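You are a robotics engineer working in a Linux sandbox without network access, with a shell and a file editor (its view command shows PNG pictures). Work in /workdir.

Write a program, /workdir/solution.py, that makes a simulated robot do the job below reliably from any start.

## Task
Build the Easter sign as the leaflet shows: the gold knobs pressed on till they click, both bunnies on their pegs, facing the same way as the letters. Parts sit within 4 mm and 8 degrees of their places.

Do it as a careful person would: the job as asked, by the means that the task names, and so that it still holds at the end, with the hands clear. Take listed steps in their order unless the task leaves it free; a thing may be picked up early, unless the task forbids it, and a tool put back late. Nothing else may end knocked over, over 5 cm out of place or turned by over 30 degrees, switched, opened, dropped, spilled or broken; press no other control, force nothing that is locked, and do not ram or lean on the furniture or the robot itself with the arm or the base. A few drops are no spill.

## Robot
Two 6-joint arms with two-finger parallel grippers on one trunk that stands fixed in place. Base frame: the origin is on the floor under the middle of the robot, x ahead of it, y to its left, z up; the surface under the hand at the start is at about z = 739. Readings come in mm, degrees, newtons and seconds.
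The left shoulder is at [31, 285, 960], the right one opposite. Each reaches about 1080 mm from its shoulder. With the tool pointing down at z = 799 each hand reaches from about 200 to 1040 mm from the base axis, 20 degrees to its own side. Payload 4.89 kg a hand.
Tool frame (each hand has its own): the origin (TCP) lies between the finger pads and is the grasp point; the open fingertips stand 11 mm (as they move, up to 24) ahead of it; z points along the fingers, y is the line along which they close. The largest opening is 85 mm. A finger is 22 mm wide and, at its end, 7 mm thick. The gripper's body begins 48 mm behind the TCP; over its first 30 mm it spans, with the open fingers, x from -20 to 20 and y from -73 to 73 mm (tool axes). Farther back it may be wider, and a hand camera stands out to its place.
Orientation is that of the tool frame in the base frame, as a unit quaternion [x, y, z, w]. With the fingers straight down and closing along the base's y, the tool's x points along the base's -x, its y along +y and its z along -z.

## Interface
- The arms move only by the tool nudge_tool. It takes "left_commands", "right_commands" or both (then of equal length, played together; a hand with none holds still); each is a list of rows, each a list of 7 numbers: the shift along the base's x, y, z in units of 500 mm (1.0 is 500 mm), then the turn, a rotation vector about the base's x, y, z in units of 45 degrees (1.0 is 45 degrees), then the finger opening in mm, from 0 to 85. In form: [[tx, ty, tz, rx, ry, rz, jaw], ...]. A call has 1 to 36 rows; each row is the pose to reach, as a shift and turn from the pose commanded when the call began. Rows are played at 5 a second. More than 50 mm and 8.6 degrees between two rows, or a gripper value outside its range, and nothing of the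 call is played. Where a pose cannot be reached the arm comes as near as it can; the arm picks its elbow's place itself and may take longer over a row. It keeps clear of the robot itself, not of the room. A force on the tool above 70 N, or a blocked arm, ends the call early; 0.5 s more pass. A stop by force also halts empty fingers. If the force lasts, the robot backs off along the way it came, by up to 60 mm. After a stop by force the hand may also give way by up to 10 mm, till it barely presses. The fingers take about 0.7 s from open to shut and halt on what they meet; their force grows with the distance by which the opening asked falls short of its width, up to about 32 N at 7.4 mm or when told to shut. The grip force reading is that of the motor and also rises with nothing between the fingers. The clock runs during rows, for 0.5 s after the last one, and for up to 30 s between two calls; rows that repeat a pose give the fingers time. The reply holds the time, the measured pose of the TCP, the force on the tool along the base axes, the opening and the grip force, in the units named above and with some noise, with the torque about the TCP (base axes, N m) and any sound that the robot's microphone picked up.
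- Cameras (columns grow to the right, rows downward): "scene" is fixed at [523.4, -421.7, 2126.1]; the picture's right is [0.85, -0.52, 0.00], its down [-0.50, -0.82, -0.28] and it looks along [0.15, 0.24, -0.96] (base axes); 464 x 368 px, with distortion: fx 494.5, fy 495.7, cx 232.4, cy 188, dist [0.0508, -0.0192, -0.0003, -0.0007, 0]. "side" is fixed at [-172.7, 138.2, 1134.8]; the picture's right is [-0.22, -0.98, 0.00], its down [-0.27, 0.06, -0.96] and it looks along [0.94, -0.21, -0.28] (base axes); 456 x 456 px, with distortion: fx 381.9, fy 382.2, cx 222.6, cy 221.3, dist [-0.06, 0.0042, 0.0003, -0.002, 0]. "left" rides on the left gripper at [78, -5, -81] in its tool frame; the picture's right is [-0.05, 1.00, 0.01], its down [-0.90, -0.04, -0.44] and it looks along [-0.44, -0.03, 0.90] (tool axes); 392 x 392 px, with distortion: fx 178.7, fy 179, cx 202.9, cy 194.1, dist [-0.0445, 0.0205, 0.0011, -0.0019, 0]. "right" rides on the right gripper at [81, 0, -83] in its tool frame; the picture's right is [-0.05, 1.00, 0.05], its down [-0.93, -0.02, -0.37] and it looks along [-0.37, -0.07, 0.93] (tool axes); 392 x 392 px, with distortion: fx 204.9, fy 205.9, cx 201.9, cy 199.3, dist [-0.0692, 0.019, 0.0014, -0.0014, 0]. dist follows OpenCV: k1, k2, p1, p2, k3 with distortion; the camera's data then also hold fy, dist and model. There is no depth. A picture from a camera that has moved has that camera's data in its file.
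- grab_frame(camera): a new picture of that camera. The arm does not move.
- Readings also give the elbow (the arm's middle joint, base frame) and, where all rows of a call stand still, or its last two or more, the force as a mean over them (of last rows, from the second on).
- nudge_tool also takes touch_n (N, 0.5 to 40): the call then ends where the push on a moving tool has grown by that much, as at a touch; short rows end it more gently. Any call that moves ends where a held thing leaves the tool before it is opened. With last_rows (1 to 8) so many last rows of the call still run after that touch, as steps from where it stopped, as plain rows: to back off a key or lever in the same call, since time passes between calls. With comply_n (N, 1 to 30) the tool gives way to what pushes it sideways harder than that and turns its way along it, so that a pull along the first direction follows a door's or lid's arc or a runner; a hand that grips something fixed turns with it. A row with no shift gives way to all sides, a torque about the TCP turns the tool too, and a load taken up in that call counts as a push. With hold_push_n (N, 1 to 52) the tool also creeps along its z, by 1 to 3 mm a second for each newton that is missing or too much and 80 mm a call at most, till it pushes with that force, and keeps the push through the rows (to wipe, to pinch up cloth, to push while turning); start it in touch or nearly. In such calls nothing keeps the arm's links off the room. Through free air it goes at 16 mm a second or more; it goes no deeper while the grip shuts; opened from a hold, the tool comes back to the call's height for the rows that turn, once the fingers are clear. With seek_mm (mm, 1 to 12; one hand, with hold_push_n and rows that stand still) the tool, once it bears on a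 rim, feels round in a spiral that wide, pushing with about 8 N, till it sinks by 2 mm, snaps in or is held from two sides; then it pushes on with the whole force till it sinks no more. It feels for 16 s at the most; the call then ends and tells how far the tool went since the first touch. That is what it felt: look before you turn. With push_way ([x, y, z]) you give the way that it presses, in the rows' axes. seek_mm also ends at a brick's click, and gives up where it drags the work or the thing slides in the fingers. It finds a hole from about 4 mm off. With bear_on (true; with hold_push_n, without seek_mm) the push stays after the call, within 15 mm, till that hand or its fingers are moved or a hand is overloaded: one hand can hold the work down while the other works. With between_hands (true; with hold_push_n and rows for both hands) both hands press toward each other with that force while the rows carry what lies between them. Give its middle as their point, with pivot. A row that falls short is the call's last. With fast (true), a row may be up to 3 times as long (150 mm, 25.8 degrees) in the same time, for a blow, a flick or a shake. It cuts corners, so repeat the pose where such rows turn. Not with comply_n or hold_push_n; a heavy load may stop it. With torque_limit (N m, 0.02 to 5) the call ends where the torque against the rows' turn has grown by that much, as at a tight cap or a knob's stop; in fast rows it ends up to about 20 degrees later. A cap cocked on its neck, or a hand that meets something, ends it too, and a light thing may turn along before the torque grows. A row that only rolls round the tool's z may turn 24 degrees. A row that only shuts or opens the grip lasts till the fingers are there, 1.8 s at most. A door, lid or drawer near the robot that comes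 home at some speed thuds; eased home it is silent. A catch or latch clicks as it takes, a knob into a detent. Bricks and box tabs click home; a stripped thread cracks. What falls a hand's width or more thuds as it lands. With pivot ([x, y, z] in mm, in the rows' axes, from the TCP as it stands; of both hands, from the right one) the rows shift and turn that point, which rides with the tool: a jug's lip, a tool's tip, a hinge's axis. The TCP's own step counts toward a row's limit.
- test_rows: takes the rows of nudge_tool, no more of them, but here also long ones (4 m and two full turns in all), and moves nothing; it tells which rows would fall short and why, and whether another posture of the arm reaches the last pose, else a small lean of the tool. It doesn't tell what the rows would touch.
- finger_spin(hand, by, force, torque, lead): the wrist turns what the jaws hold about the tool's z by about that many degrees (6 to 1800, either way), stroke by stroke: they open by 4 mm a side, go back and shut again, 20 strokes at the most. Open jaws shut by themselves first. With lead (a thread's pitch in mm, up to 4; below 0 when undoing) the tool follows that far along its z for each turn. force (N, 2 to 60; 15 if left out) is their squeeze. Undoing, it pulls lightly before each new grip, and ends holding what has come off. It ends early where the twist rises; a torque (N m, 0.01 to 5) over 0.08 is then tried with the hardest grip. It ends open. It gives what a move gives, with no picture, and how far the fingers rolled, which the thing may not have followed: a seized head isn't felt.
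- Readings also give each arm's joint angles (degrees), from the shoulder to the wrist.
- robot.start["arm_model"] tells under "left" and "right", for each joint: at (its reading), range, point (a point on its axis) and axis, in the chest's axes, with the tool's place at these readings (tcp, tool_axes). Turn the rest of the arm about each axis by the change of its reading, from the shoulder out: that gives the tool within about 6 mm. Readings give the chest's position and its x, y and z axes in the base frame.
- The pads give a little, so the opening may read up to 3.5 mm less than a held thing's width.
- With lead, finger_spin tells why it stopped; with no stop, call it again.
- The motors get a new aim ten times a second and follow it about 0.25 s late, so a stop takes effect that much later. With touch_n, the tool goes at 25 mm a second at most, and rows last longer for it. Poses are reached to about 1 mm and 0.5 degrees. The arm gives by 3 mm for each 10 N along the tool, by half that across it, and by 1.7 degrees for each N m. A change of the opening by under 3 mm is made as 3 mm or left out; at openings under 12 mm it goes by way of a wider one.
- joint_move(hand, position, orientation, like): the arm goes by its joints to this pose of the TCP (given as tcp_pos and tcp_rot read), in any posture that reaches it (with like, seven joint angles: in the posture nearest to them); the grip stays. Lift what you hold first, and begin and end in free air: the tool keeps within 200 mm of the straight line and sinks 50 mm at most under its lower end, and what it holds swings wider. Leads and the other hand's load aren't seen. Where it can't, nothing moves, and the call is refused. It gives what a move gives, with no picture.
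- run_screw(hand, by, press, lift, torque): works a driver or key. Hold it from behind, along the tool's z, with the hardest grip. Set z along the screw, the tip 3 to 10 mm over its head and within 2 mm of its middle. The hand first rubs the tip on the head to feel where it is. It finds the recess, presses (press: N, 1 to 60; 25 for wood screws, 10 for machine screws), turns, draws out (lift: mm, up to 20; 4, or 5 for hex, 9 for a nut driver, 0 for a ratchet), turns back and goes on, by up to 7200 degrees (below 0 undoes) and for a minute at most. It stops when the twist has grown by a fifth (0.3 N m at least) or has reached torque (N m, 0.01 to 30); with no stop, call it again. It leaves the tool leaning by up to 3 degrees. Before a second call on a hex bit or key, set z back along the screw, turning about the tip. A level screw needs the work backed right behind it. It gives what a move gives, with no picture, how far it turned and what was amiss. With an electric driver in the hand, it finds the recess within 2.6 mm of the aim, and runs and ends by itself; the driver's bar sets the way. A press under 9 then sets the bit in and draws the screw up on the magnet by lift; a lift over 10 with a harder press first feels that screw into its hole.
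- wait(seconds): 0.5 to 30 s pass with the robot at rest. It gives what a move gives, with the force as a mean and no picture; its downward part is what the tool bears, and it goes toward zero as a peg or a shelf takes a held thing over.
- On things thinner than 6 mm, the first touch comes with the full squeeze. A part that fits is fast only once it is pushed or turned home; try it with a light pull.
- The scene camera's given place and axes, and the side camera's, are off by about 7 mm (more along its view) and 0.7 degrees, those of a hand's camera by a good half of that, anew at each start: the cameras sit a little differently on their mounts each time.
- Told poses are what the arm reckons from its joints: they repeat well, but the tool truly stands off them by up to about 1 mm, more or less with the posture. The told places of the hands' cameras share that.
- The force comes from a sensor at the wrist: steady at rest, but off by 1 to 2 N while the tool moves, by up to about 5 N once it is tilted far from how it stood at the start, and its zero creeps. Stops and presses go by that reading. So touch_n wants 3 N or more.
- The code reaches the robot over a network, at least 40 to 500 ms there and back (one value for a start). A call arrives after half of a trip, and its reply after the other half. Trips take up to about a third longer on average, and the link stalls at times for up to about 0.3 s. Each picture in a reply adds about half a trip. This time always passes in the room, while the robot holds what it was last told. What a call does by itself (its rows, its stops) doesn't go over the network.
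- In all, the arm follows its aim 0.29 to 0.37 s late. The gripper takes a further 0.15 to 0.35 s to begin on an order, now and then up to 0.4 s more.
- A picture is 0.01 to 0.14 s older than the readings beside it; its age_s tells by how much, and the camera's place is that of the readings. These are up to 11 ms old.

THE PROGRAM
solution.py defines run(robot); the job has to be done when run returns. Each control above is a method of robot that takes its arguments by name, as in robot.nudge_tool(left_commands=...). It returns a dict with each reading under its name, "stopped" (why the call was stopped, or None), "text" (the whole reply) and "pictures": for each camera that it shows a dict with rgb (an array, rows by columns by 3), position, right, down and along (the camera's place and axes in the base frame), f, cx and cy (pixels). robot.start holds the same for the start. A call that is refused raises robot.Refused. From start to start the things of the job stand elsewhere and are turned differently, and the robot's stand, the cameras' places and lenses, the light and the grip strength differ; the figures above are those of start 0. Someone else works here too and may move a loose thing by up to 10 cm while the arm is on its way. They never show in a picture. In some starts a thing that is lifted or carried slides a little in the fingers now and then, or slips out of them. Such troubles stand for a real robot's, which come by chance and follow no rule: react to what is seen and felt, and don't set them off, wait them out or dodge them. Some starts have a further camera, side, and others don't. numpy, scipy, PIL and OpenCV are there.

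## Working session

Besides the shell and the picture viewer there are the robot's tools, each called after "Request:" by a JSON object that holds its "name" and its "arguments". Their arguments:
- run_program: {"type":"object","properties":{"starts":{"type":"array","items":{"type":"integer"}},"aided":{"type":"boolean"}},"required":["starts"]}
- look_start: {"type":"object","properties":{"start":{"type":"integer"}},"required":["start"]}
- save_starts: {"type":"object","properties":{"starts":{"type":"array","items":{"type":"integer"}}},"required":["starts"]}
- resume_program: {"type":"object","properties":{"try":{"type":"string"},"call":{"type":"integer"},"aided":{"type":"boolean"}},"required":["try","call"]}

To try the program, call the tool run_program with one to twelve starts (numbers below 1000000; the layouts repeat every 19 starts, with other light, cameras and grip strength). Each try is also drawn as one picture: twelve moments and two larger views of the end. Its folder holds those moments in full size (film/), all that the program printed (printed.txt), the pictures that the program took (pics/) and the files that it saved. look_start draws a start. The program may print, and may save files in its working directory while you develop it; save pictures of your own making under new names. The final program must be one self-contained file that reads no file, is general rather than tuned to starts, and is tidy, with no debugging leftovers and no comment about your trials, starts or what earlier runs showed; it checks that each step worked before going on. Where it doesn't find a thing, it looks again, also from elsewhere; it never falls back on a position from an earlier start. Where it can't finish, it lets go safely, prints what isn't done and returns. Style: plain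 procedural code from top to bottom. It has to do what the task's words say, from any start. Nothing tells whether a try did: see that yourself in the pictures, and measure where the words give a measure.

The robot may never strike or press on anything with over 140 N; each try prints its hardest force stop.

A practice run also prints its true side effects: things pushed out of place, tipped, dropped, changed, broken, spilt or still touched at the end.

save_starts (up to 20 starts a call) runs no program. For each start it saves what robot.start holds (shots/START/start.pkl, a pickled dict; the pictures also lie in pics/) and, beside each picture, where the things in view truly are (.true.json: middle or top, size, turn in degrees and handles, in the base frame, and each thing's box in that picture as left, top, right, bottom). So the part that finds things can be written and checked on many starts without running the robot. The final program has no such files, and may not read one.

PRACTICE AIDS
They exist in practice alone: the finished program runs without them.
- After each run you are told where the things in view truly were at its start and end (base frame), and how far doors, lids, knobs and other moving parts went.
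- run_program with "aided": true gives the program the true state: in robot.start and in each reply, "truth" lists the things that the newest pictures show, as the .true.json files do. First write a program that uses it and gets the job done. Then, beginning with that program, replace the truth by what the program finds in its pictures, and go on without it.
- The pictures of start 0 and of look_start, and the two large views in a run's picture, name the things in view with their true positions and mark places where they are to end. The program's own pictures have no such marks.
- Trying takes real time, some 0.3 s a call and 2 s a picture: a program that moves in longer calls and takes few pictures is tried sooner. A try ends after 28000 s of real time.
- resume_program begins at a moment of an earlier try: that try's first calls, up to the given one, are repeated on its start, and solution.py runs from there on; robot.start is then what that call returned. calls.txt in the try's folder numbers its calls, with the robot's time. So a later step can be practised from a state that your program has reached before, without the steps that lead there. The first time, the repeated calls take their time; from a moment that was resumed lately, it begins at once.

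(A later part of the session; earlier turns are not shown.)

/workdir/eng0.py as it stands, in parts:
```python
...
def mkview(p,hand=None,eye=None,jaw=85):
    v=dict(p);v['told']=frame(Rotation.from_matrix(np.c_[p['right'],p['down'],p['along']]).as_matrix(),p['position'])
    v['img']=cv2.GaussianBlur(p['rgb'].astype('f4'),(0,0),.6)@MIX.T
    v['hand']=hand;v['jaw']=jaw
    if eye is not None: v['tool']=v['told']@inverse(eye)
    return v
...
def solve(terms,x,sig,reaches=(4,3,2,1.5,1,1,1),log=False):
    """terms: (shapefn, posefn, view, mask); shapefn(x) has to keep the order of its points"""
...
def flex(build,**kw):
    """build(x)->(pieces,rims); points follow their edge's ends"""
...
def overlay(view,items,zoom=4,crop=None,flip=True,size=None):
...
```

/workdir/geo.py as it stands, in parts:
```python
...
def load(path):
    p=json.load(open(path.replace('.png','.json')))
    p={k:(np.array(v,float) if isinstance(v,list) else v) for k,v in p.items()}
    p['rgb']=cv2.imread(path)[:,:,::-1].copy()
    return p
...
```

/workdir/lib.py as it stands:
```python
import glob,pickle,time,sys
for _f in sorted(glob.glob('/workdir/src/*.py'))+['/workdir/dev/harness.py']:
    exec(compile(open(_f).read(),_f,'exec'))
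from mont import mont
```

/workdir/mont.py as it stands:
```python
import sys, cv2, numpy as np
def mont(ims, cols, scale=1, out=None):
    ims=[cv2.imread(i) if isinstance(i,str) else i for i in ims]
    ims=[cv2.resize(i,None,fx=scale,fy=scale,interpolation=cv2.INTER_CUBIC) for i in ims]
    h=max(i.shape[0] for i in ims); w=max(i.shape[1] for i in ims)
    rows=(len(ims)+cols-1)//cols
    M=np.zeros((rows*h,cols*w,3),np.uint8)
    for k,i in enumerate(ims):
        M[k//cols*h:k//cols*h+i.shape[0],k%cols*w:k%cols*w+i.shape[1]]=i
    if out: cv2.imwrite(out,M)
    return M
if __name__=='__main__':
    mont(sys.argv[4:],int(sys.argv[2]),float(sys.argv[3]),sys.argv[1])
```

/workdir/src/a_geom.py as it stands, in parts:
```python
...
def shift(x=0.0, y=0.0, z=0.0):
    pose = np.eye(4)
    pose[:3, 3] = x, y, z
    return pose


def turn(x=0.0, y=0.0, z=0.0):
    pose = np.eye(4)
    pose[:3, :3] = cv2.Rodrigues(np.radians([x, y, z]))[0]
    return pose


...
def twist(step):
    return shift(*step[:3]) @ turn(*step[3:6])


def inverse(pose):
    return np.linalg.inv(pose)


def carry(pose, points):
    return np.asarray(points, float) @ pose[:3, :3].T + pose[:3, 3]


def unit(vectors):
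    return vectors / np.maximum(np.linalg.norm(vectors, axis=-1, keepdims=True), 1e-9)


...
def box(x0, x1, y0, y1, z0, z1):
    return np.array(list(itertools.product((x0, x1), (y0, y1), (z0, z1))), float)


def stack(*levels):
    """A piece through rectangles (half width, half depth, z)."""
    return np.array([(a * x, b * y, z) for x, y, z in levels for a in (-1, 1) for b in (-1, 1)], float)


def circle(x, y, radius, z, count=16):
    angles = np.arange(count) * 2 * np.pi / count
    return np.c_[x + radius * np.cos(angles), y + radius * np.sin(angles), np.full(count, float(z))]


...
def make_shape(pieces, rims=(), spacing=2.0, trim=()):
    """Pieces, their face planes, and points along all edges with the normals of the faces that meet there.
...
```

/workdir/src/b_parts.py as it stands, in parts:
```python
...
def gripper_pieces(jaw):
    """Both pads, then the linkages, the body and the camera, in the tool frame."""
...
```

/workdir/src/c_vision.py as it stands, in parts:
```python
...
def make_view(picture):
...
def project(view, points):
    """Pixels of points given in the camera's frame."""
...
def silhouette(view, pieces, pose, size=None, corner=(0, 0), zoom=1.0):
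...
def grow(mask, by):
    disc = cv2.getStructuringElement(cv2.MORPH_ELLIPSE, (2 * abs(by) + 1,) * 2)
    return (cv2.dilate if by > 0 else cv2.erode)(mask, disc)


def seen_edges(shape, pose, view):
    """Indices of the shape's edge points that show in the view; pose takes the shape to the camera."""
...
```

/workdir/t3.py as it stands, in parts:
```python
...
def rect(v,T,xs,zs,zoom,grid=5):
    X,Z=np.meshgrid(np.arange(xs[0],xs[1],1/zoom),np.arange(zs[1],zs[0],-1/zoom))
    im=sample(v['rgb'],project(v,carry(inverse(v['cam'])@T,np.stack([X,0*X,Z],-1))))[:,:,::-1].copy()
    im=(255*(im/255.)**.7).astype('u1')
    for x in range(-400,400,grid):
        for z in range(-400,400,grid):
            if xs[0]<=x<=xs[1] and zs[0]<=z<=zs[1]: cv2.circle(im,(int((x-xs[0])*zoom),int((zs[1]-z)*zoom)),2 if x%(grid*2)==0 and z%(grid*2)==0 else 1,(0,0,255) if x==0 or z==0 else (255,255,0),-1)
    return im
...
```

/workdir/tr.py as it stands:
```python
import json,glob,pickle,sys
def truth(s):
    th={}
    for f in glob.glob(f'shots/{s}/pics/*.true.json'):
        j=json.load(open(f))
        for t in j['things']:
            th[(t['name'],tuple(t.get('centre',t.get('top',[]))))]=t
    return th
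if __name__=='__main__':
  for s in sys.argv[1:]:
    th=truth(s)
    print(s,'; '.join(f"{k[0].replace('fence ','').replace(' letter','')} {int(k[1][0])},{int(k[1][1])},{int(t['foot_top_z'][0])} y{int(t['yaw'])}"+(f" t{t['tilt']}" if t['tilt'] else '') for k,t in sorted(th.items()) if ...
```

Request:
{"name": "run_program", "arguments": {"starts": [12], "aided": true}}

```text
start 12: the program ran to its end; ended at 263 s after 146 calls; force stops 0; side effects: es letter2 is still touched; picture: runs/008_start12/film.png
truly, at the start (base frame, mm): fence post middle [716.0, 423.0, 791.0], turned 6.0 degrees; fence post middle [656.0, 411.0, 791.0], turned 96.0 degrees; fence rail middle [626.0, 69.0, 765.0], turned -79.0 degrees; fence picket middle [738.0, 347.0, 805.0], turned -79.0 degrees; fence picket middle [697.0, 339.0, 805.0], turned -79.0 degrees; fence picket middle [656.0, 331.0, 805.0], turned -79.0 degrees; fence picket middle [615.0, 323.0, 805.0], turned -79.0 degrees; fence picket middle [574.0, 314.0, 805.0], turned -79.0 degrees; pink letter middle [666.0, -261.0, 779.0], turned -141.0 degrees; yellow letter middle [766.0, -153.0, 779.0], turned 102.0 degrees; green letter middle [931.0, -211.0, 772.0], turned 138.0 degrees; blue letter middle [895.0, -138.0, 772.0], turned -56.0 degrees; purple letter middle [648.0, -224.0, 779.0], turned -176.0 degrees; orange letter middle [698.0, -167.0, 779.0], turned -79.0 degrees; black bunny middle [579.0, 478.0, 771.0], turned -132.0 degrees; beige bunny middle [745.0, -333.0, 771.0], turned 81.0 degrees
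truly, at the end (base frame, mm): fence post middle [716.0, 423.0, 791.0], turned 6.0 degrees; fence post middle [656.0, 411.0, 791.0], turned 96.0 degrees; fence rail middle [626.0, 69.0, 765.0], turned -79.0 degrees; fence picket middle [738.0, 347.0, 805.0], turned -79.0 degrees; fence picket middle [697.0, 339.0, 805.0], turned -79.0 degrees; fence picket middle [656.0, 331.0, 805.0], turned -79.0 degrees; fence picket middle [615.0, 323.0, 805.0], turned -79.0 degrees; fence picket middle [574.0, 314.0, 805.0], turned -79.0 degrees; pink letter middle [666.0, -261.0, 779.0], turned -141.0 degrees; yellow letter middle [766.0, -153.0, 779.0], turned 102.0 degrees; green letter middle [618.0, 117.0, 1052.0], turned -113.0 degrees; blue letter middle [895.0, -138.0, 772.0], turned -56.0 degrees; purple letter middle [648.0, -224.0, 779.0], turned -176.0 degrees; orange letter middle [698.0, -167.0, 779.0], turned -79.0 degrees; black bunny middle [579.0, 478.0, 771.0], turned -132.0 degrees; beige bunny middle [746.0, -333.0, 771.0], turned 80.0 degrees
nd): touch
knob down 118.5 [ 214.52 -213.1     3.8  -179.8    -0.1   -89.89] [-0.39  0.32  0.17 -0.1  -0.2   0.11] gap 20.4 31.3 F [-0.59  0.12  0.3 ]
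beige open 130.9 [417.86 -73.85  -0.17 179.8   -0.23 -20.38] [ 0.22  0.06 -0.08 -0.27 -0.15 -0.01] gap 54.7 0.0 F [-0.52  0.29  0.22]
beige shut 133.1 [417.76 -73.83  -0.07 179.8   -0.23 -20.38] [ 0.12  0.08  0.02 -0.27 -0.15 -0.01] gap 32.5 31.9 F [-0.51  0.14  0.46]
beige up 135.8 [417.81 -73.78  89.43 179.8   -0.23 -20.38]  gap 32.5 31.5 F [-0.76 -0.04 -0.75]
[ 30.    30.   -99.   -99.    -5.29   5.5    5.39 -99.    -9.14  -5.96  -7.73 -99.  ]
   #106 stopped in row 8 (right hand): touch
beige down 179.1 [ 417.55  -73.88    0.03 -179.96   -0.13  -20.29] [-0.1   0.02  0.12 -0.01 -0.14  0.08] gap 32.5 31.7 F [-0.96  0.29  0.7 ]
orange open 191.1 [245.47 -87.15  41.87 179.95  -0.06  -0.66] [-0.17  0.11 -0.2  -0.05 -0.06 -0.29] gap 23.6 0.2 F [-0.67  0.18  0.34]
orange shut 192.5 [245.57 -87.17  41.97 179.95  -0.06  -0.66] [-0.07  0.09 -0.1  -0.05 -0.06 -0.29] gap 11.2 31.8 F [-0.7   0.12  0.35]
orange up 195.2 [245.28 -87.26 132.17 179.95  -0.06  -0.66]  gap 11.2 32.0 F [-0.66  0.   -0.42]
[-99.   -99.   -99.   -99.    13.35  19.1  -99.   -99.    -6.31  -3.97  -4.42 -99.  ]
   #134 stopped in row 8 (right hand): touch
orange down 234.5 [ 245.49  -87.56   41.97 -179.86    0.25   -0.33] [-0.15 -0.3  -0.1   0.14  0.25  0.03] gap 11.2 31.8 F [-0.74  0.35  1.2 ]
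green open 249.3 [ 334.81  132.45   34.88 -179.89   -0.06 -143.1 ] [ 0.11 -0.04 -0.3  -0.12 -0.02  0.27] gap 24.0 0.0 F [-0.99  0.29  0.63]
green shut 250.7 [ 334.81  132.45   34.88 -179.89   -0.06 -143.57] [ 0.11 -0.04 -0.3  -0.12 -0.02 -0.2 ] gap 11.2 32.0 F [-1.05  0.23  0.57]
green up 253.4 [ 334.46  132.58  125.38 -179.89   -0.06 -143.57]  gap 11.2 31.7 F [-0.94  0.11  0.01]
[-99.   -99.   -99.   -99.    13.33  19.11 -99.   -99.    -6.3   -3.96  -4.41 -99.  ]
Traceback (most recent call last):
  File "solution.py", line 709, in run
    if name in('knob','beige','orange','green','post','picket'): show(job,p,h,name,depth)
                                                                 ~~~~^^^^^^^^^^^^^^^^^^^^
  File "solution.py", line 689, in show
    job.busy=None;travel(job,o,best@shift(0,0,-130));travel(job,o,best);job.fixtures=fx
                                                     ~~~~~~^^^^^^^^^^^^
  File "solution.py", line 544, in travel
    raise RuntimeError("no free way for the %s hand" % hand)
RuntimeError: no free way for the left hand
```

```bash
cd /workdir && cat >> lib.py <<'EOF'
def loadviews(path):
    D=pickle.load(open(path,'rb'));V=[]
    for v in D['views']:
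        w=make_view(v);w['camera']=v['camera']
        if 'hand' in v: w['hidden']=grow(silhouette(w,gripper_pieces(v['jaw'])[:13],inverse(D['eye'][v['hand']])),3)
        V.append(w)
    return D,V
def crop(v,P,r,size=300,draw=()):
    c=carry(inverse(v['camera']),P);u=project(v,c);h=r*v['f']/np.linalg.norm(c)*np.linalg.norm(c)/c[2];z=size/2/h
    M=np.array([[z,0,size/2-z*u[0]],[0,z,size/2-z*u[1]]]);im=cv2.warpAffine(np.ascontiguousarray(np.asarray(v['rgb'],np.uint8)[...,::-1]),M,(size,size),flags=cv2.INTER_CUBIC)
    for sh,T in draw:
        C=inverse(v['camera'])@T
        for q in project(v,carry(C,sh['points'][seen_edges(sh,C,v)])):
            cv2.circle(im,tuple(int(round(a)) for a in (q-u)*z+size/2),1 if size>330 else 0,(0,255,0) if size>330 else (255,0,0),-1)
    return im
EOF
cat > t6.py <<'EOF'
from lib import *
D,V=loadviews('runs/008_start12/views.pkl')
ims=[crop(v,v['pose'][:3,3],22 if 'knob' in v['tag'] else 45) for v in V if 'shown' in v['tag']]
mont(ims,5,1,'v/a.png')
EOF
python3 t6.py
```

```text
(no output)
```

View /workdir/v/a.png

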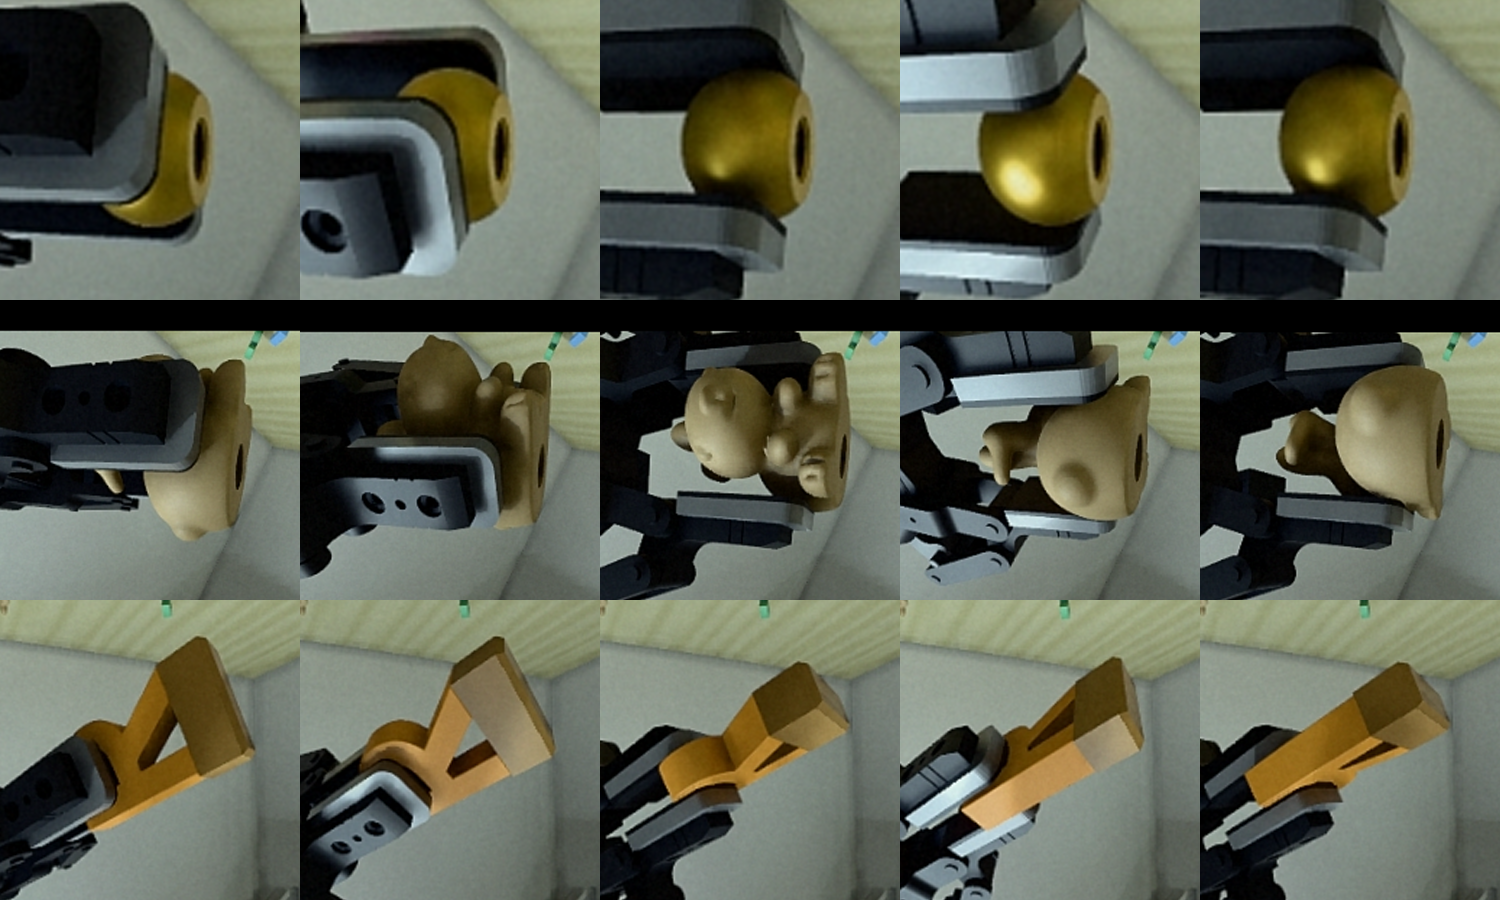

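```bash
cd /workdir && cat > t6.py <<'EOF'
from lib import *
D,V=loadviews('runs/008_start12/views.pkl')
D2,V2=loadviews('runs/006_start12/views.pkl')
def full(v):
    im=np.asarray(v['rgb'],np.uint8)[...,::-1].copy();c,_=cv2.findContours(v['hidden'],cv2.RETR_LIST,cv2.CHAIN_APPROX_NONE);cv2.drawContours(im,c,-1,(0,0,255));return im
ims=[full(v) for v in V2 if v['tag'] in('peg','over')]+[full(v) for v in V if 'held' in v['tag']]
mont(ims,4,1,'v/a.png')
EOF
python3 t6.py; cat eng0.py t3.py
```

```text
exec(open('/workdir/src/a_geom.py').read())
def project(view, pts):
    z=np.maximum(pts[...,2],1.0)
    x=np.clip(pts[...,0]/z,-1.6,1.6);y=np.clip(pts[...,1]/z,-1.6,1.6);r=x*x+y*y;k1,k2,p1,p2,k3=view['dist']
    g=1+r*(k1+r*(k2+r*k3))
    return np.stack([view['f']*(x*g+2*p1*x*y+p2*(r+2*x*x))+view['cx'],view['fy']*(y*g+p1*(r+2*y*y)+2*p2*x*y)+view['cy']],-1)
def sample(img,uv): return cv2.remap(img,uv.astype('f4'),None,cv2.INTER_CUBIC,borderMode=cv2.BORDER_REPLICATE)
MIX=np.array([[.35,.35,.35],[1,-1,0],[.55,.55,-1.1]],'f4')
def mkview(p,hand=None,eye=None,jaw=85):
    v=dict(p);v['told']=frame(Rotation.from_matrix(np.c_[p['right'],p['down'],p['along']]).as_matrix(),p['position'])
    v['img']=cv2.GaussianBlur(p['rgb'].astype('f4'),(0,0),.6)@MIX.T
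    v['hand']=hand;v['jaw']=jaw
    if eye is not None: v['tool']=v['told']@inverse(eye)
    return v
def seen(shape,pose,view):
    to=inverse(pose)[:3,3]-shape['points'];u=unit(to)
    a=(u*shape['left']).sum(1);b=(u*shape['right']).sum(1)
    sharp=((shape['left']*shape['right']).sum(1)<.6)|(shape['owner']<0)
    i=np.flatnonzero((a*b<0)|(sharp&(np.minimum(a,b)>.25)))
    c=carry(pose,shape['points'][i]);uv=project(view,c)
    h,w=view['img'].shape[:2]
    ok=(c[:,2]>20)&(uv.min(1)>5)&(uv[:,0]<w-6)&(uv[:,1]<h-6)
    i=i[ok]
    if len(i): i=i[~blocked(shape,shape['points'][i],to[i])]
    return i
def match(shape,pose,view,reach,mask=None):
    i=seen(shape,pose,view)
    uv=project(view,carry(pose,shape['points'][i]))
    if mask is not None:
        k=mask[uv[:,1].astype(int),uv[:,0].astype(int)]==0;i=i[k];uv=uv[k]
    if not len(i): return i,uv,uv,np.zeros(0),np.zeros(0)
    t=project(view,carry(pose,shape['points'][i]+shape['along'][i]*shape['length'][i,None]))-uv
    span=np.minimum(np.linalg.norm(t,axis=1),4)/3;t=unit(t);n=np.c_[-t[:,1],t[:,0]]
    d=np.arange(-np.ceil(2*reach+2),np.ceil(2*reach+2)+.1,.5)
    P=uv[:,None]+d[:,None]*n[:,None]
    A,B,C=(sample(view['img'],P+s*t[:,None]) for s in(-1,0,1))
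    prof=(A+B+C)/3
    g=np.linalg.norm(prof[:,2:]-prof[:,:-2],axis=2);gt=np.linalg.norm(C-A,axis=2)[:,2:-2]/2
    m=g[:,1:-1];d=d[2:-2]
    q=m*m/(m*m+16+2*gt*gt)
    merit=q*np.sqrt(m)*np.exp(-.5*(d/reach)**2)*((m>=g[:,:-2])&(m>g[:,2:]))
    k=merit.argmax(1);r=np.arange(len(k))
    l,c,rr=g[r,k],g[r,k+1],g[r,k+2]
    off=d[k]+.25*np.clip((rr-l)/np.maximum(2*c-l-rr,1e-6),-1,1)
    return i,uv+off[:,None]*n,n,span*q[r,k]*(merit[r,k]>0),off
def solve(terms,x,sig,reaches=(4,3,2,1.5,1,1,1),log=False):
    """terms: (shapefn, posefn, view, mask); shapefn(x) has to keep the order of its points"""
    x=np.array(x,float);x0=x.copy();sig=np.array(sig,float);free=np.flatnonzero(sig>0)
    for reach in reaches:
        H=np.diag(1/sig[free]**2);g=(x0-x)[free]/sig[free]**2;rs=[]
        xs=[x]+[x+np.eye(len(x))[k]*1e-3*min(sig[k],1) for k in free];cache={}
        for sf,pf,v,mask in terms:
            if sf not in cache: cache[sf]=sf(xs)
            sh,pts=cache[sf]
            i,goal,n,w,off=match(sh,pf(x),v,reach,mask)
            if len(i)<3: continue
            F=np.array([(project(v,carry(pf(y),p[i]))*n).sum(1) for y,p in zip(xs,pts)])
            J=((F[1:]-F[0])/(1e-3*np.minimum(sig[free],1))[:,None]).T
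            w=w/(1+(off/(.6*reach))**2)/.5**2
            H+=J.T@(J*w[:,None]);g+=J.T@(w*off);rs.append(np.median(np.abs(off)))
        x[free]+=np.linalg.solve(H,g)
    if log: print('res',np.round(rs,2))
    return x
def fixed(sh): return lambda xs:(sh,[sh['points']]*len(xs))
def flex(build,**kw):
    """build(x)->(pieces,rims); points follow their edge's ends"""
    def f(xs):
        pieces,rims=build(xs[0]);sh=make_shape(pieces,rims,**kw)
        V=np.vstack(list(pieces)+list(rims));own=np.concatenate([[k]*len(p) for k,p in enumerate(pieces)]+[[-1]*len(r) for r in rims])
        D=V[None]-sh['points'][:,None];s=(D*sh['along'][:,None]).sum(2);on=((D*D).sum(2)-s*s<1e-6)&(own==sh['owner'][:,None])
        a=np.where(on&(s>0),s,1e9).argmin(1);b=np.where(on&(s<0),-s,1e9).argmin(1);r=np.arange(len(a))
        t=(s[r,a]/(s[r,a]-s[r,b]))[:,None];out=[]
        for x in xs:
            p,q=build(x);W=np.vstack(list(p)+list(q));out.append(W[a]*(1-t)+W[b]*t)
        return sh,out
    return f
def overlay(view,items,zoom=4,crop=None,flip=True,size=None):
    pts=[project(view,carry(T,sh['points'][seen(sh,T,view)])) for sh,T in items]
    if crop is None: x0,y0,x1,y1=0,0,view['rgb'].shape[1],view['rgb'].shape[0]
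    else:
        P=project(view,carry(items[0][1],items[0][0]['corners'])).clip(0,391);c=(P.min(0)+P.max(0))/2;r=np.ptp(P,axis=0).max()/2+crop
        x0,y0,x1,y1=c[0]-r,c[1]-r,c[0]+r,c[1]+r
    if size: zoom=size/(x1-x0)
    M=np.array([[zoom,0,-x0*zoom],[0,zoom,-y0*zoom]],float)
    im=cv2.warpAffine(view['rgb'][:,:,::-1],M,(int(round((x1-x0)*zoom)),int(round((y1-y0)*zoom))),flags=cv2.INTER_CUBIC)
    for k,P in enumerate(pts):
        for p in P: cv2.circle(im,tuple(np.round((p-[x0,y0])*zoom*8).astype(int)),7,[(0,0,255),(255,0,255),(255,255,0)][k%3],-1,cv2.LINE_AA,3)
    return im[::-1,::-1].copy() if flip else im
def loadlog(path):
    import pickle
    L=pickle.load(open(path,'rb'));eye={}
    for h in HANDS:
        E=[inverse(frame(Rotation.from_quat(r[h+'_tcp_rot']).as_matrix(),r[h+'_tcp_pos']))@mkview(p)['told'] for t,c,p,r,_ in L if c==h]
        if E:
            E=np.array(E);eye[h]=frame(Rotation.from_matrix(E[:,:3,:3]).mean().as_matrix(),np.median(E[:,:3,3],0))
            print(h,'eye spread',E[:,:3,3].std(0).round(2),np.std([difference(eye[h],e)[1] for e in E],0).round(3))
    V=[]
    for t,c,p,r,tr in L:
        v=mkview(p,c,eye.get(c),r.get(c+'_finger_gap'));v['tag']=t;v['r']=r;v['truth']=tr;V.append(v)
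    return V,eye
np.set_printoptions(precision=2,suppress=True,linewidth=200)
from eng0 import *
from mont import mont
V,eye=loadlog('runs/005_start12/log.pkl')
for h in HANDS:
    y=np.load(f'cal_{h}.npy');k=6+6*HANDS.index(h);eye[h]=eye[h]@twist(y[k:k+6])
for v in V:
    if v['hand'] in HANDS: v['cam']=v['tool']@eye[v['hand']]
S=.927;SC=np.diag([S,S,S,1])
def rect(v,T,xs,zs,zoom,grid=5):
    X,Z=np.meshgrid(np.arange(xs[0],xs[1],1/zoom),np.arange(zs[1],zs[0],-1/zoom))
    im=sample(v['rgb'],project(v,carry(inverse(v['cam'])@T,np.stack([X,0*X,Z],-1))))[:,:,::-1].copy()
    im=(255*(im/255.)**.7).astype('u1')
    for x in range(-400,400,grid):
        for z in range(-400,400,grid):
            if xs[0]<=x<=xs[1] and zs[0]<=z<=zs[1]: cv2.circle(im,(int((x-xs[0])*zoom),int((zs[1]-z)*zoom)),2 if x%(grid*2)==0 and z%(grid*2)==0 else 1,(0,0,255) if x==0 or z==0 else (255,255,0),-1)
    return im
if __name__=='__main__':
    J=[v for v in V if v['tag']=='jaw']
    g=lambda v:(255*(v['rgb'][::-1,::-1,::-1][:190]/255.)**.5).astype('u1')
    mont([g(v) for v in J],2,2.2,'v/a.png')
    by=lambda t:[v for v in V if v['tag']==t]
    im=[]
    for t,P,yaw in(('pink',(666,-261,751),-141),('orange',(698,-167,751),-79),('yellow',(766,-153,751),-78),('blue',(895,-138,743.5),-56),('green',(931,-211,743.5),-42)):
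        T=shift(*P)@turn(z=yaw)@SC@shift(0,-5.5,0)
        v=max(by(t),key=lambda v:-unit(v['cam'][:3,3]-P)@T[:3,1])
        im.append(rect(v,T,(-22,22),(-6,70),8))
    mont(im,5,1,'v/b.png')
```

View /workdir/v/a.png

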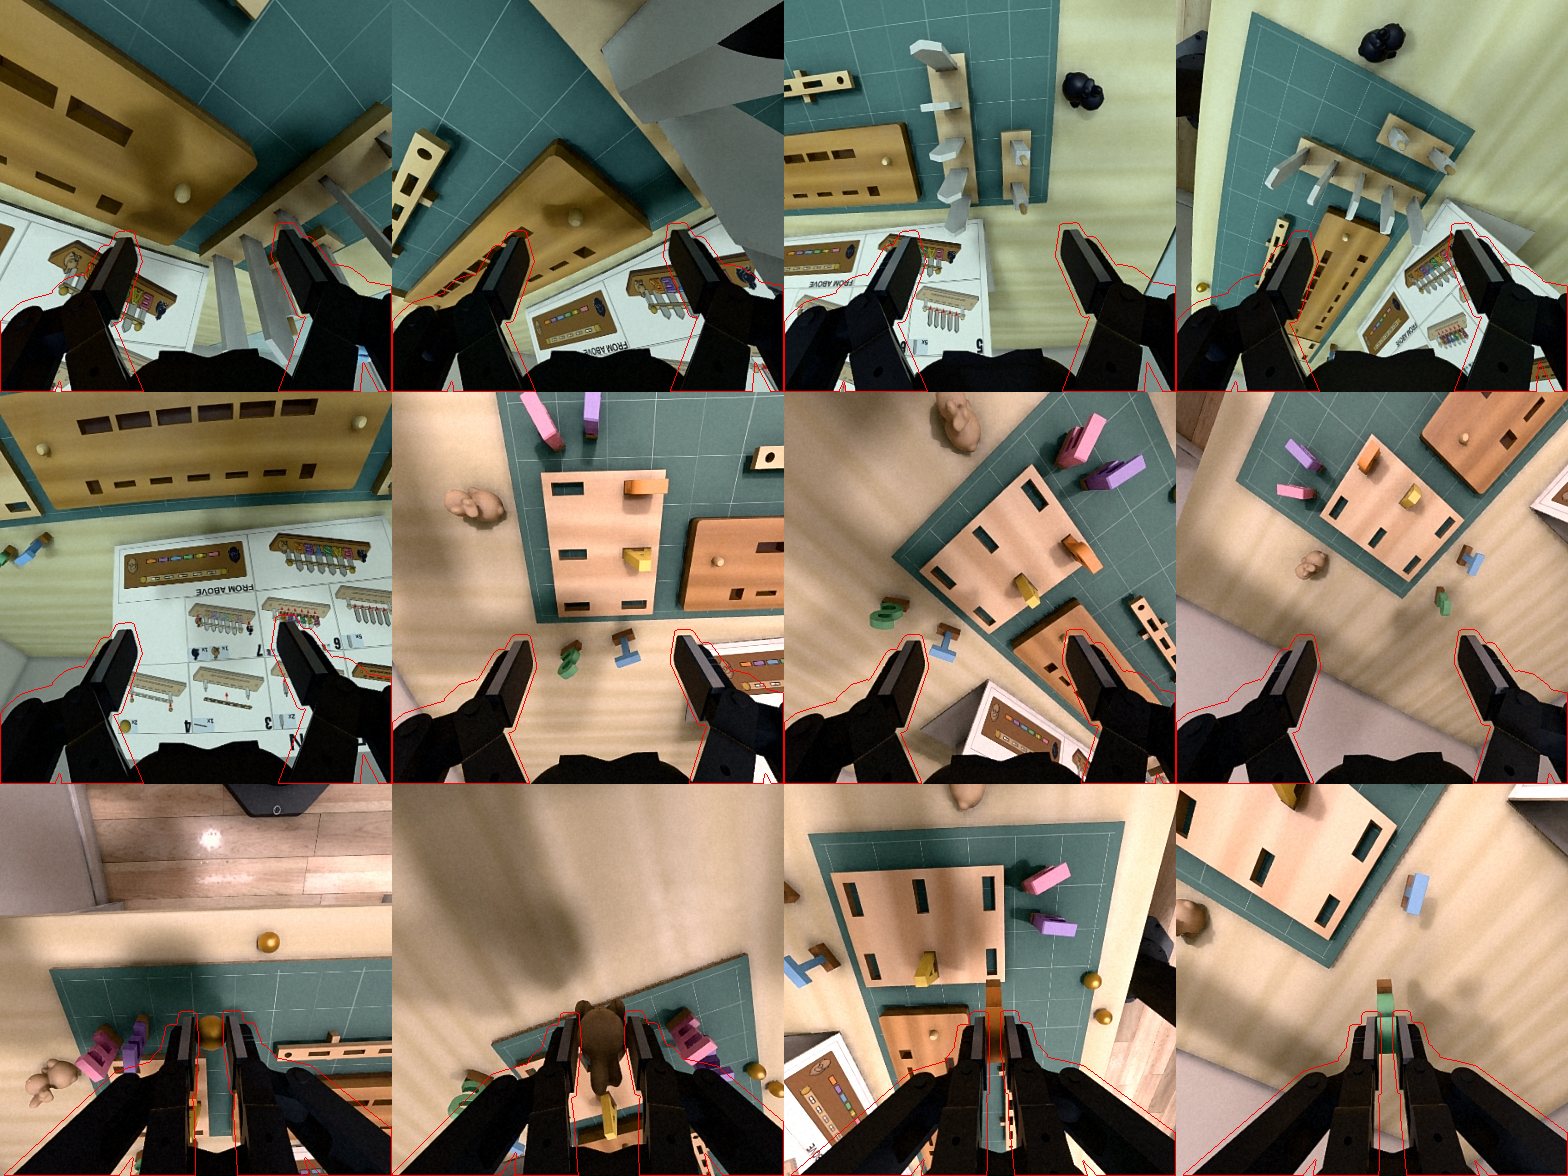

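```bash
cd /workdir && python3 t3.py >/dev/null; python3 - <<'EOF'
from t3 import *
from collections import Counter
print(Counter((v['tag'],v['hand']) for v in V))
EOF
```

```text
left eye spread [0.12 0.22 0.11] [0.03 0.05 0.04]
right eye spread [0.16 0.16 0.19] [0.04 0.06 0.04]
Counter({('base', 'right'): 11, ('beige', 'right'): 10, ('base', 'left'): 8, ('jaw', 'left'): 6, ('gripper', 'right'): 6, ('black', 'left'): 4, ('rail', 'left'): 3, ('picket', 'left'): 3, ('post', 'left'): 3, ('pink', 'right'): 3, ('purple', 'right'): 3, ('orange', 'right'): 3, ('yellow', 'right'): 3, ('blue', 'right'): 3, ('green', 'right'): 3, ('touch', 'left'): 1, ('gripper', 'side'): 1, ('gripper', 'scene'): 1})
```

View /workdir/v/b.png

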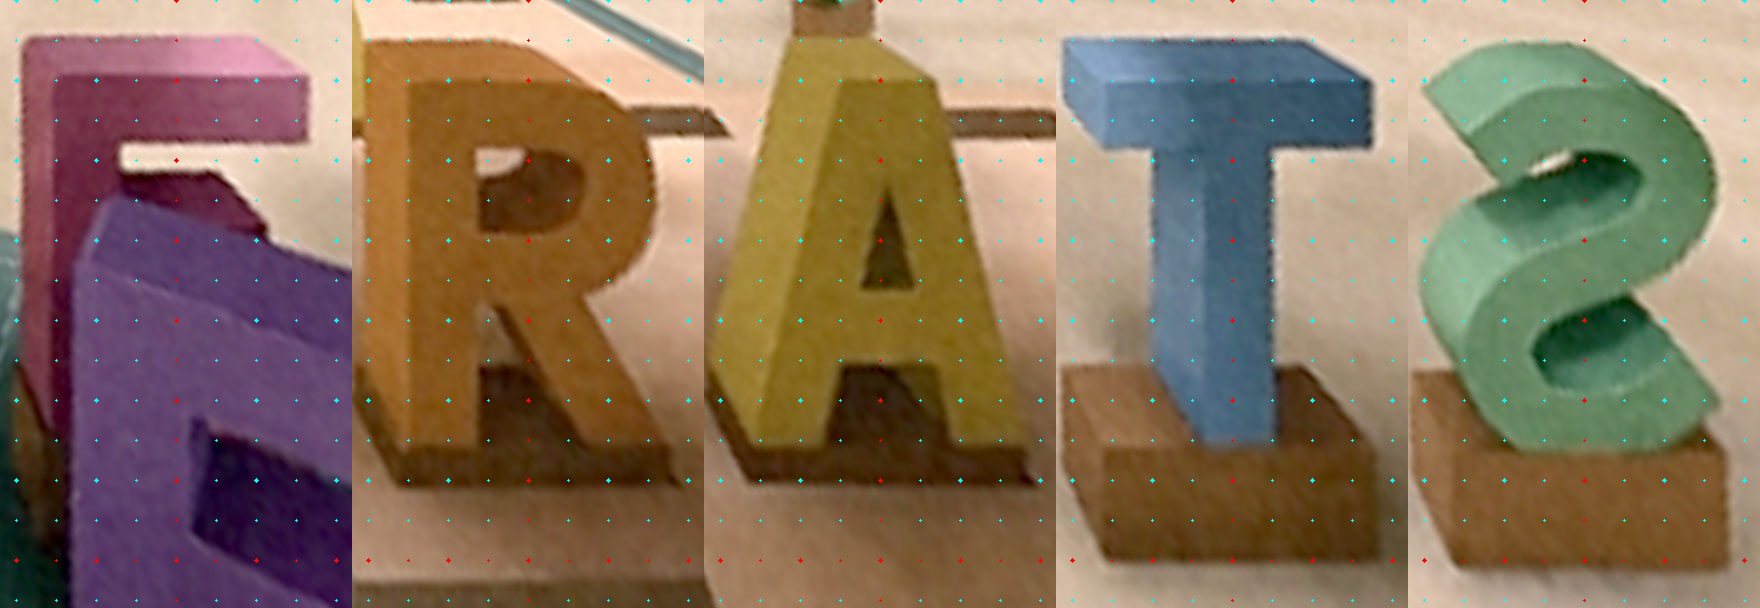

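```bash
cd /workdir && cat > f1.py <<'EOF'
from t3 import *
by=lambda t:[v for v in V if v['tag']==t]
def prism(poly,d=6): return np.array([(x,y,z) for x,z in poly for y in(-d,d)],float)
def stroke(path,w,d=6):
    path=np.array(path,float);t=unit(np.diff(path,axis=0));t=np.vstack([t[:1],t,t[-1:]]);m=unit(t[:-1]+t[1:]);n=m[:,::-1]*(1,-1)*w/2/(m*t[1:]).sum(1,keepdims=True)
    return [prism([path[k]-n[k],path[k]+n[k],path[k+1]+n[k+1],path[k+1]-n[k+1]],d) for k in range(len(path)-1)]
tab=lambda:stack((15.5,4.5,0),(17,6,1.5),(17,6,14))
def E(p): return [tab(),box(p[0],p[1],-6,6,14,p[2]),box(p[1],p[3],-6,6,p[4],p[2]),box(p[1],p[5],-6,6,p[6],p[7]),box(p[1],p[3],-6,6,14,p[8])],[]
def T(p): return [tab(),box(-p[0],p[0],-6,6,p[1],p[2]),box(-p[3],p[3],-6,6,14,p[1])],[]
def A(p):
    leg=prism([(p[0],14),(p[1],14),(p[2]+p[1]-p[0],p[3]),(p[2],p[3])]);return [tab(),leg,leg*(-1,1,1),box(-8,8,-6,6,p[4],p[5])],[]
def R(p):
    a=np.radians(np.arange(90,-91,-30));return [tab(),box(p[0],p[1],-6,6,14,p[3]+p[5]+p[6]/2),prism([(p[7],35),(p[8],35),(p[9],14),(p[10],14)])]+stroke([(p[1],p[3]+p[5]),*np.c_[p[2]+p[4]*np.cos(a),p[3]+p[5]*np.sin(a)],(p[1],p[3]-p[5])],p[6]),[]
def Sg(p):
    h=np.reshape(p[2:],(-1,2));return [tab()]+stroke(np.vstack([h,-h[::-1]])+(0,p[0]),p[1]),[]
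jobs=[(E,[-15.5,-7,60,16,51.5,12,33,41.5,22.5],[('pink',(666,-261,751),-141),('purple',(648,-224,751),-176)]),
(T,[16.5,51.5,60,4.5],[('blue',(895,-138,743.5),-56)]),(A,[-17,-8,-6,60,24,33.5],[('yellow',(766,-153,751),-78)]),
(R,[-15.5,-7,1.5,46,9.5,9.5,8.5,-6,5,16.5,6.5],[('orange',(698,-167,751),-79)]),
(Sg,[37,8.5,13.3,14,7,18,0,19.2,-6.5,17.8,-10.7,13.8,-11.2,8.3,-7,3.2],[('green',(931,-211,743.5),138)])]
ims=[]
for f,p,inst in jobs:
    n=len(p);sf=flex(lambda x,f=f,n=n:f(x[:n]),trim=(0,));terms=[]
    for k,(t,P,yaw) in enumerate(inst):
        for v in by(t): terms.append((sf,lambda x,k=k,v=v,P=P,yaw=yaw,n=n:inverse(v['cam'])@shift(*P)@turn(z=yaw)@twist(x[n+6*k:])@SC,v,None))
    x=solve(terms,p+[0]*6*len(inst),[0]*n+[2,2,2,0,0,2]*len(inst),(3,2,1.5,1))
    x=solve(terms,x,[.7]*n+[2,2,2,0,0,2]*len(inst),(2,1.5,1,1,1),log=True);print(f.__name__,x[:n].round(1),x[n:])
    sh=make_shape(*f(x[:n]),trim=(0,))
    ims+=[overlay(v,[(sh,pf(x))],crop=6,size=260) for _,pf,v,_ in terms]
mont(ims,6,1,'v/a.png')
EOF
python3 f1.py
```

```text
left eye spread [0.12 0.22 0.11] [0.03 0.05 0.04]
right eye spread [0.16 0.16 0.19] [0.04 0.06 0.04]
res [0.29 0.29 0.41 0.25 0.18 0.13]
E [-15.7  -7.   59.5  16.5  50.9  11.4  32.3  41.1  22.6] [ 0.03  0.16  1.08  0.    0.   -0.45  0.58  0.06  1.05  0.    0.    0.15]
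res [0.15 0.17 0.11]
T [16.8 51.  59.5  4.3] [ 0.27 -0.45  0.85  0.    0.    0.06]
res [0.18 0.15 0.33]
A [-17.   -8.2  -6.1  59.4  24.1  33.3] [ 0.65  0.03  0.78  0.    0.   -0.11]
res [0.28 0.26 0.27]
R [-15.8  -7.2   2.2  45.5   9.3   9.5   8.7  -6.    4.6  16.8   6.8] [ 0.34 -0.14  1.01  0.    0.    0.8 ]
res [0.17 0.36 0.3 ]
Sg [ 37.2   8.3  13.3  13.    6.1  18.3  -0.1  18.6  -6.3  18.1 -10.9  13.9 -11.5   7.8  -6.4   2.5] [0.08 0.84 0.27 0.   0.   0.03]
```

View /workdir/v/a.png

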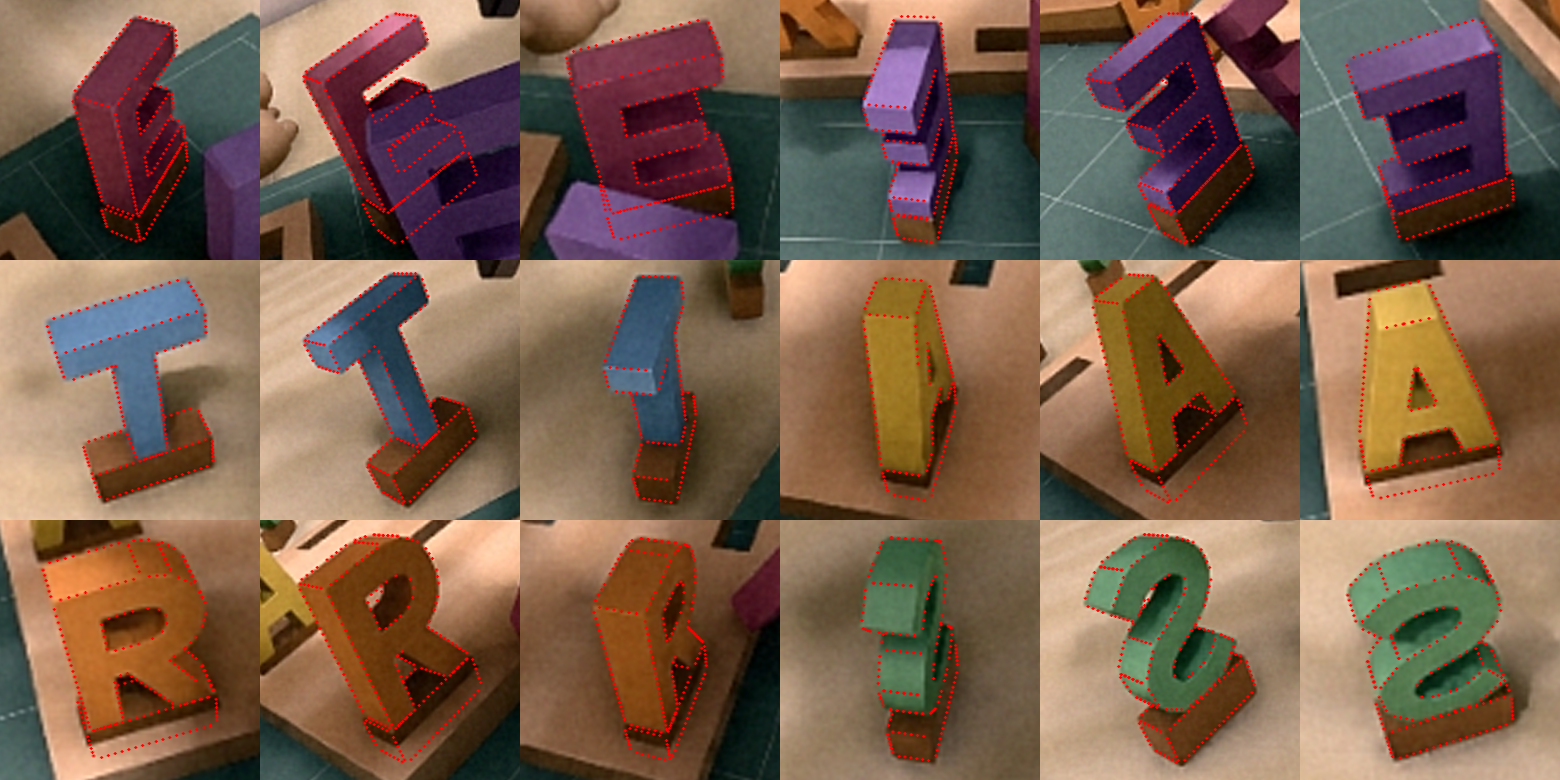

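```bash
cd /workdir && cat > f2.py <<'EOF'
from t3 import *
from tr import truth
for s in range(0,39,2):
    t=truth(s);t=list(t.values()) if isinstance(t,dict) else t;r=[x for x in t if 'rail' in x['name']][0]['size'][0]/290
    print(s,round(r,3),[tuple((np.array([x for x in t if n in x['name']][0]['size'])/r).round(1).tolist()) for n in('post','picket','pink','green','black','beige')])
by=lambda t:[v for v in V if v['tag']==t]
def facing(v,P):
    d=v['cam'][:3,3]-P;return shift(*P)@turn(z=np.degrees(np.arctan2(d[0],-d[1])))@SC
im=[rect(v,facing(v,(656,411,751)),(-18,18),(40,95),8) for v in by('post')[:2]]
for v in by('picket')[::2]: im.append(rect(v,shift(656,331,750.5)@turn(z=-79)@SC,(-18,18),(70,125),8))
mont(im,5,1,'v/b.png')
EOF
python3 f2.py
```

```text
left eye spread [0.12 0.22 0.11] [0.03 0.05 0.04]
right eye spread [0.16 0.16 0.19] [0.04 0.06 0.04]
0 0.934 [(16.1, 16.1, 86.7), (25.7, 6.4, 117.7), (34.2, 11.8, 62.1), (34.2, 11.8, 62.1), (57.8, 36.4, 58.9), (57.8, 36.4, 58.9)]
2 0.948 [(15.8, 15.8, 86.5), (26.4, 6.3, 118.1), (33.7, 11.6, 61.2), (33.7, 11.6, 61.2), (58.0, 36.9, 59.1), (58.0, 36.9, 59.1)]
4 0.966 [(15.5, 15.5, 87.0), (25.9, 6.2, 118.1), (34.2, 12.4, 62.1), (34.2, 12.4, 62.1), (58.0, 36.2, 59.0), (58.0, 36.2, 59.0)]
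6 0.993 [(16.1, 16.1, 86.6), (26.2, 6.0, 117.8), (34.2, 12.1, 61.4), (34.2, 12.1, 61.4), (57.4, 36.2, 59.4), (57.4, 36.2, 59.4)]
8 0.952 [(15.8, 15.8, 87.2), (26.3, 6.3, 117.7), (33.6, 11.6, 62.0), (33.6, 11.6, 62.0), (57.8, 36.8, 58.8), (57.8, 36.8, 58.8)]
10 0.952 [(15.8, 15.8, 87.2), (26.3, 6.3, 117.7), (33.6, 11.6, 62.0), (33.6, 11.6, 62.0), (57.8, 36.8, 58.8), (57.8, 36.8, 58.8)]
12 0.928 [(16.2, 16.2, 87.3), (25.9, 6.5, 118.6), (34.5, 11.9, 61.4), (34.5, 11.9, 61.4), (57.1, 36.7, 59.3), (57.1, 36.7, 59.3)]
14 1.0 [(16.0, 16.0, 87.0), (26.0, 6.0, 118.0), (34.0, 12.0, 61.0), (34.0, 12.0, 61.0), (58.0, 36.0, 59.0), (58.0, 36.0, 59.0)]
16 0.986 [(16.2, 16.2, 87.2), (26.4, 6.1, 117.6), (34.5, 12.2, 61.9), (34.5, 12.2, 61.9), (57.8, 36.5, 58.8), (57.8, 36.5, 58.8)]
18 0.997 [(16.1, 16.1, 87.3), (26.1, 6.0, 118.4), (34.1, 12.0, 61.2), (34.1, 12.0, 61.2), (57.2, 36.1, 59.2), (57.2, 36.1, 59.2)]
20 0.972 [(16.5, 16.5, 87.4), (25.7, 6.2, 118.3), (33.9, 12.3, 61.7), (33.9, 12.3, 61.7), (57.6, 37.0, 58.6), (57.6, 37.0, 58.6)]
22 0.931 [(16.1, 16.1, 87.0), (25.8, 6.4, 118.1), (34.4, 11.8, 61.2), (34.4, 11.8, 61.2), (58.0, 36.5, 59.1), (58.0, 36.5, 59.1)]
24 0.997 [(16.1, 16.1, 87.3), (26.1, 6.0, 118.4), (34.1, 12.0, 61.2), (34.1, 12.0, 61.2), (57.2, 36.1, 59.2), (57.2, 36.1, 59.2)]
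26 0.972 [(16.5, 16.5, 87.4), (25.7, 6.2, 118.3), (33.9, 12.3, 61.7), (33.9, 12.3, 61.7), (57.6, 37.0, 58.6), (57.6, 37.0, 58.6)]
28 0.941 [(15.9, 15.9, 87.1), (25.5, 6.4, 117.9), (34.0, 11.7, 61.6), (34.0, 11.7, 61.6), (57.4, 36.1, 59.5), (57.4, 36.1, 59.5)]
30 0.969 [(15.5, 15.5, 86.7), (25.8, 6.2, 117.7), (34.1, 12.4, 61.9), (34.1, 12.4, 61.9), (57.8, 36.1, 58.8), (57.8, 36.1, 58.8)]
32 0.99 [(16.2, 16.2, 86.9), (26.3, 6.1, 118.2), (34.4, 12.1, 61.6), (34.4, 12.1, 61.6), (57.6, 36.4, 58.6), (57.6, 36.4, 58.6)]
34 0.931 [(16.1, 16.1, 87.0), (25.8, 6.4, 118.1), (34.4, 11.8, 61.2), (34.4, 11.8, 61.2), (58.0, 36.5, 59.1), (58.0, 36.5, 59.1)]
36 0.924 [(16.2, 16.2, 86.6), (26.0, 6.5, 117.9), (33.5, 11.9, 61.7), (33.5, 11.9, 61.7), (57.4, 36.8, 59.5), (57.4, 36.8, 59.5)]
38 0.934 [(16.1, 16.1, 86.7), (25.7, 6.4, 117.7), (34.2, 11.8, 62.1), (34.2, 11.8, 62.1), (57.8, 36.4, 58.9), (57.8, 36.4, 58.9)]
```

View /workdir/v/b.png

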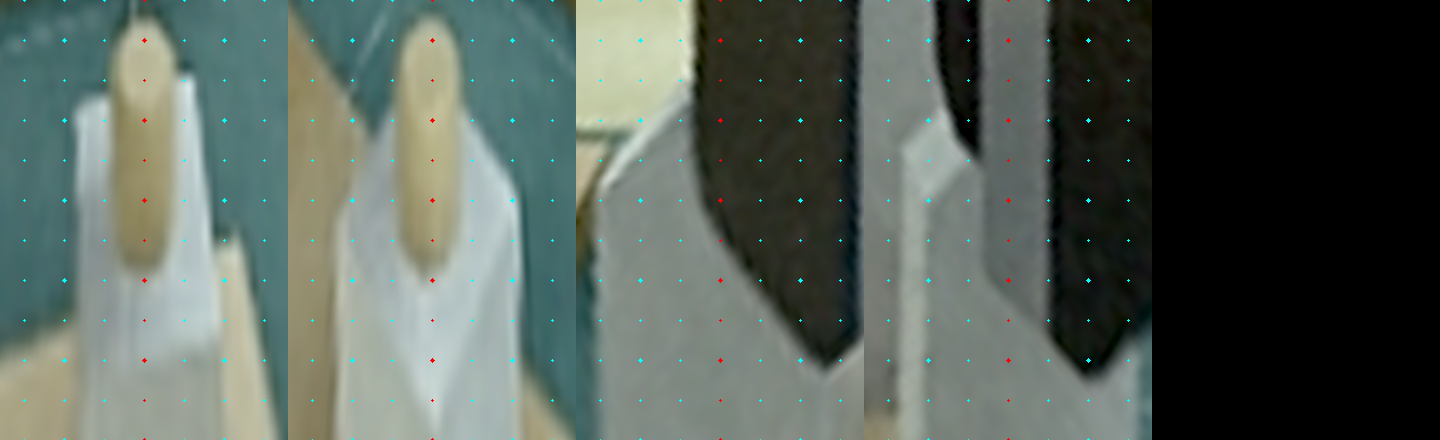

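```bash
cd /workdir && cat > f3.py <<'EOF'
from t3 import *
import pickle
by=lambda t:[v for v in V if v['tag']==t]
D=pickle.load(open('runs/008_start12/views.pkl','rb'));W=[]
for p in D['views']:
    v=mkview(p);v['cam']=p['camera'];v['hand']=p['hand'];W.append(v)
B=[(v,shift(745,-333,743.7)@turn(z=81)) for v in by('beige')]+[(v,shift(579,478,743.7)@turn(z=-132)) for v in by('black')]
SH=[(v,v['pose']@shift(0,0,-27.4)) for v in W if v['tag']=='beige shown']
if __name__=='__main__':
  im=[]
  for v,T in B+SH[:1]:
    d=carry(inverse(T),v['cam'][:3,3])-(0,0,25);az=np.degrees(np.arctan2(d[0],-d[1]));el=np.degrees(np.arctan2(d[2],np.hypot(*d[:2])))
    i=rect(v,T@SC@shift(0,0,30)@turn(z=az)@turn(x=-el),(-36,36),(-36,36),4,10);cv2.putText(i,'%d %d %d'%(az,el,np.linalg.norm(d)),(4,14),0,.5,(0,0,255));im.append(i)
  mont(im,5,1,'v/b.png')
EOF
python3 f3.py
```

```text
left eye spread [0.12 0.22 0.11] [0.03 0.05 0.04]
right eye spread [0.16 0.16 0.19] [0.04 0.06 0.04]
```

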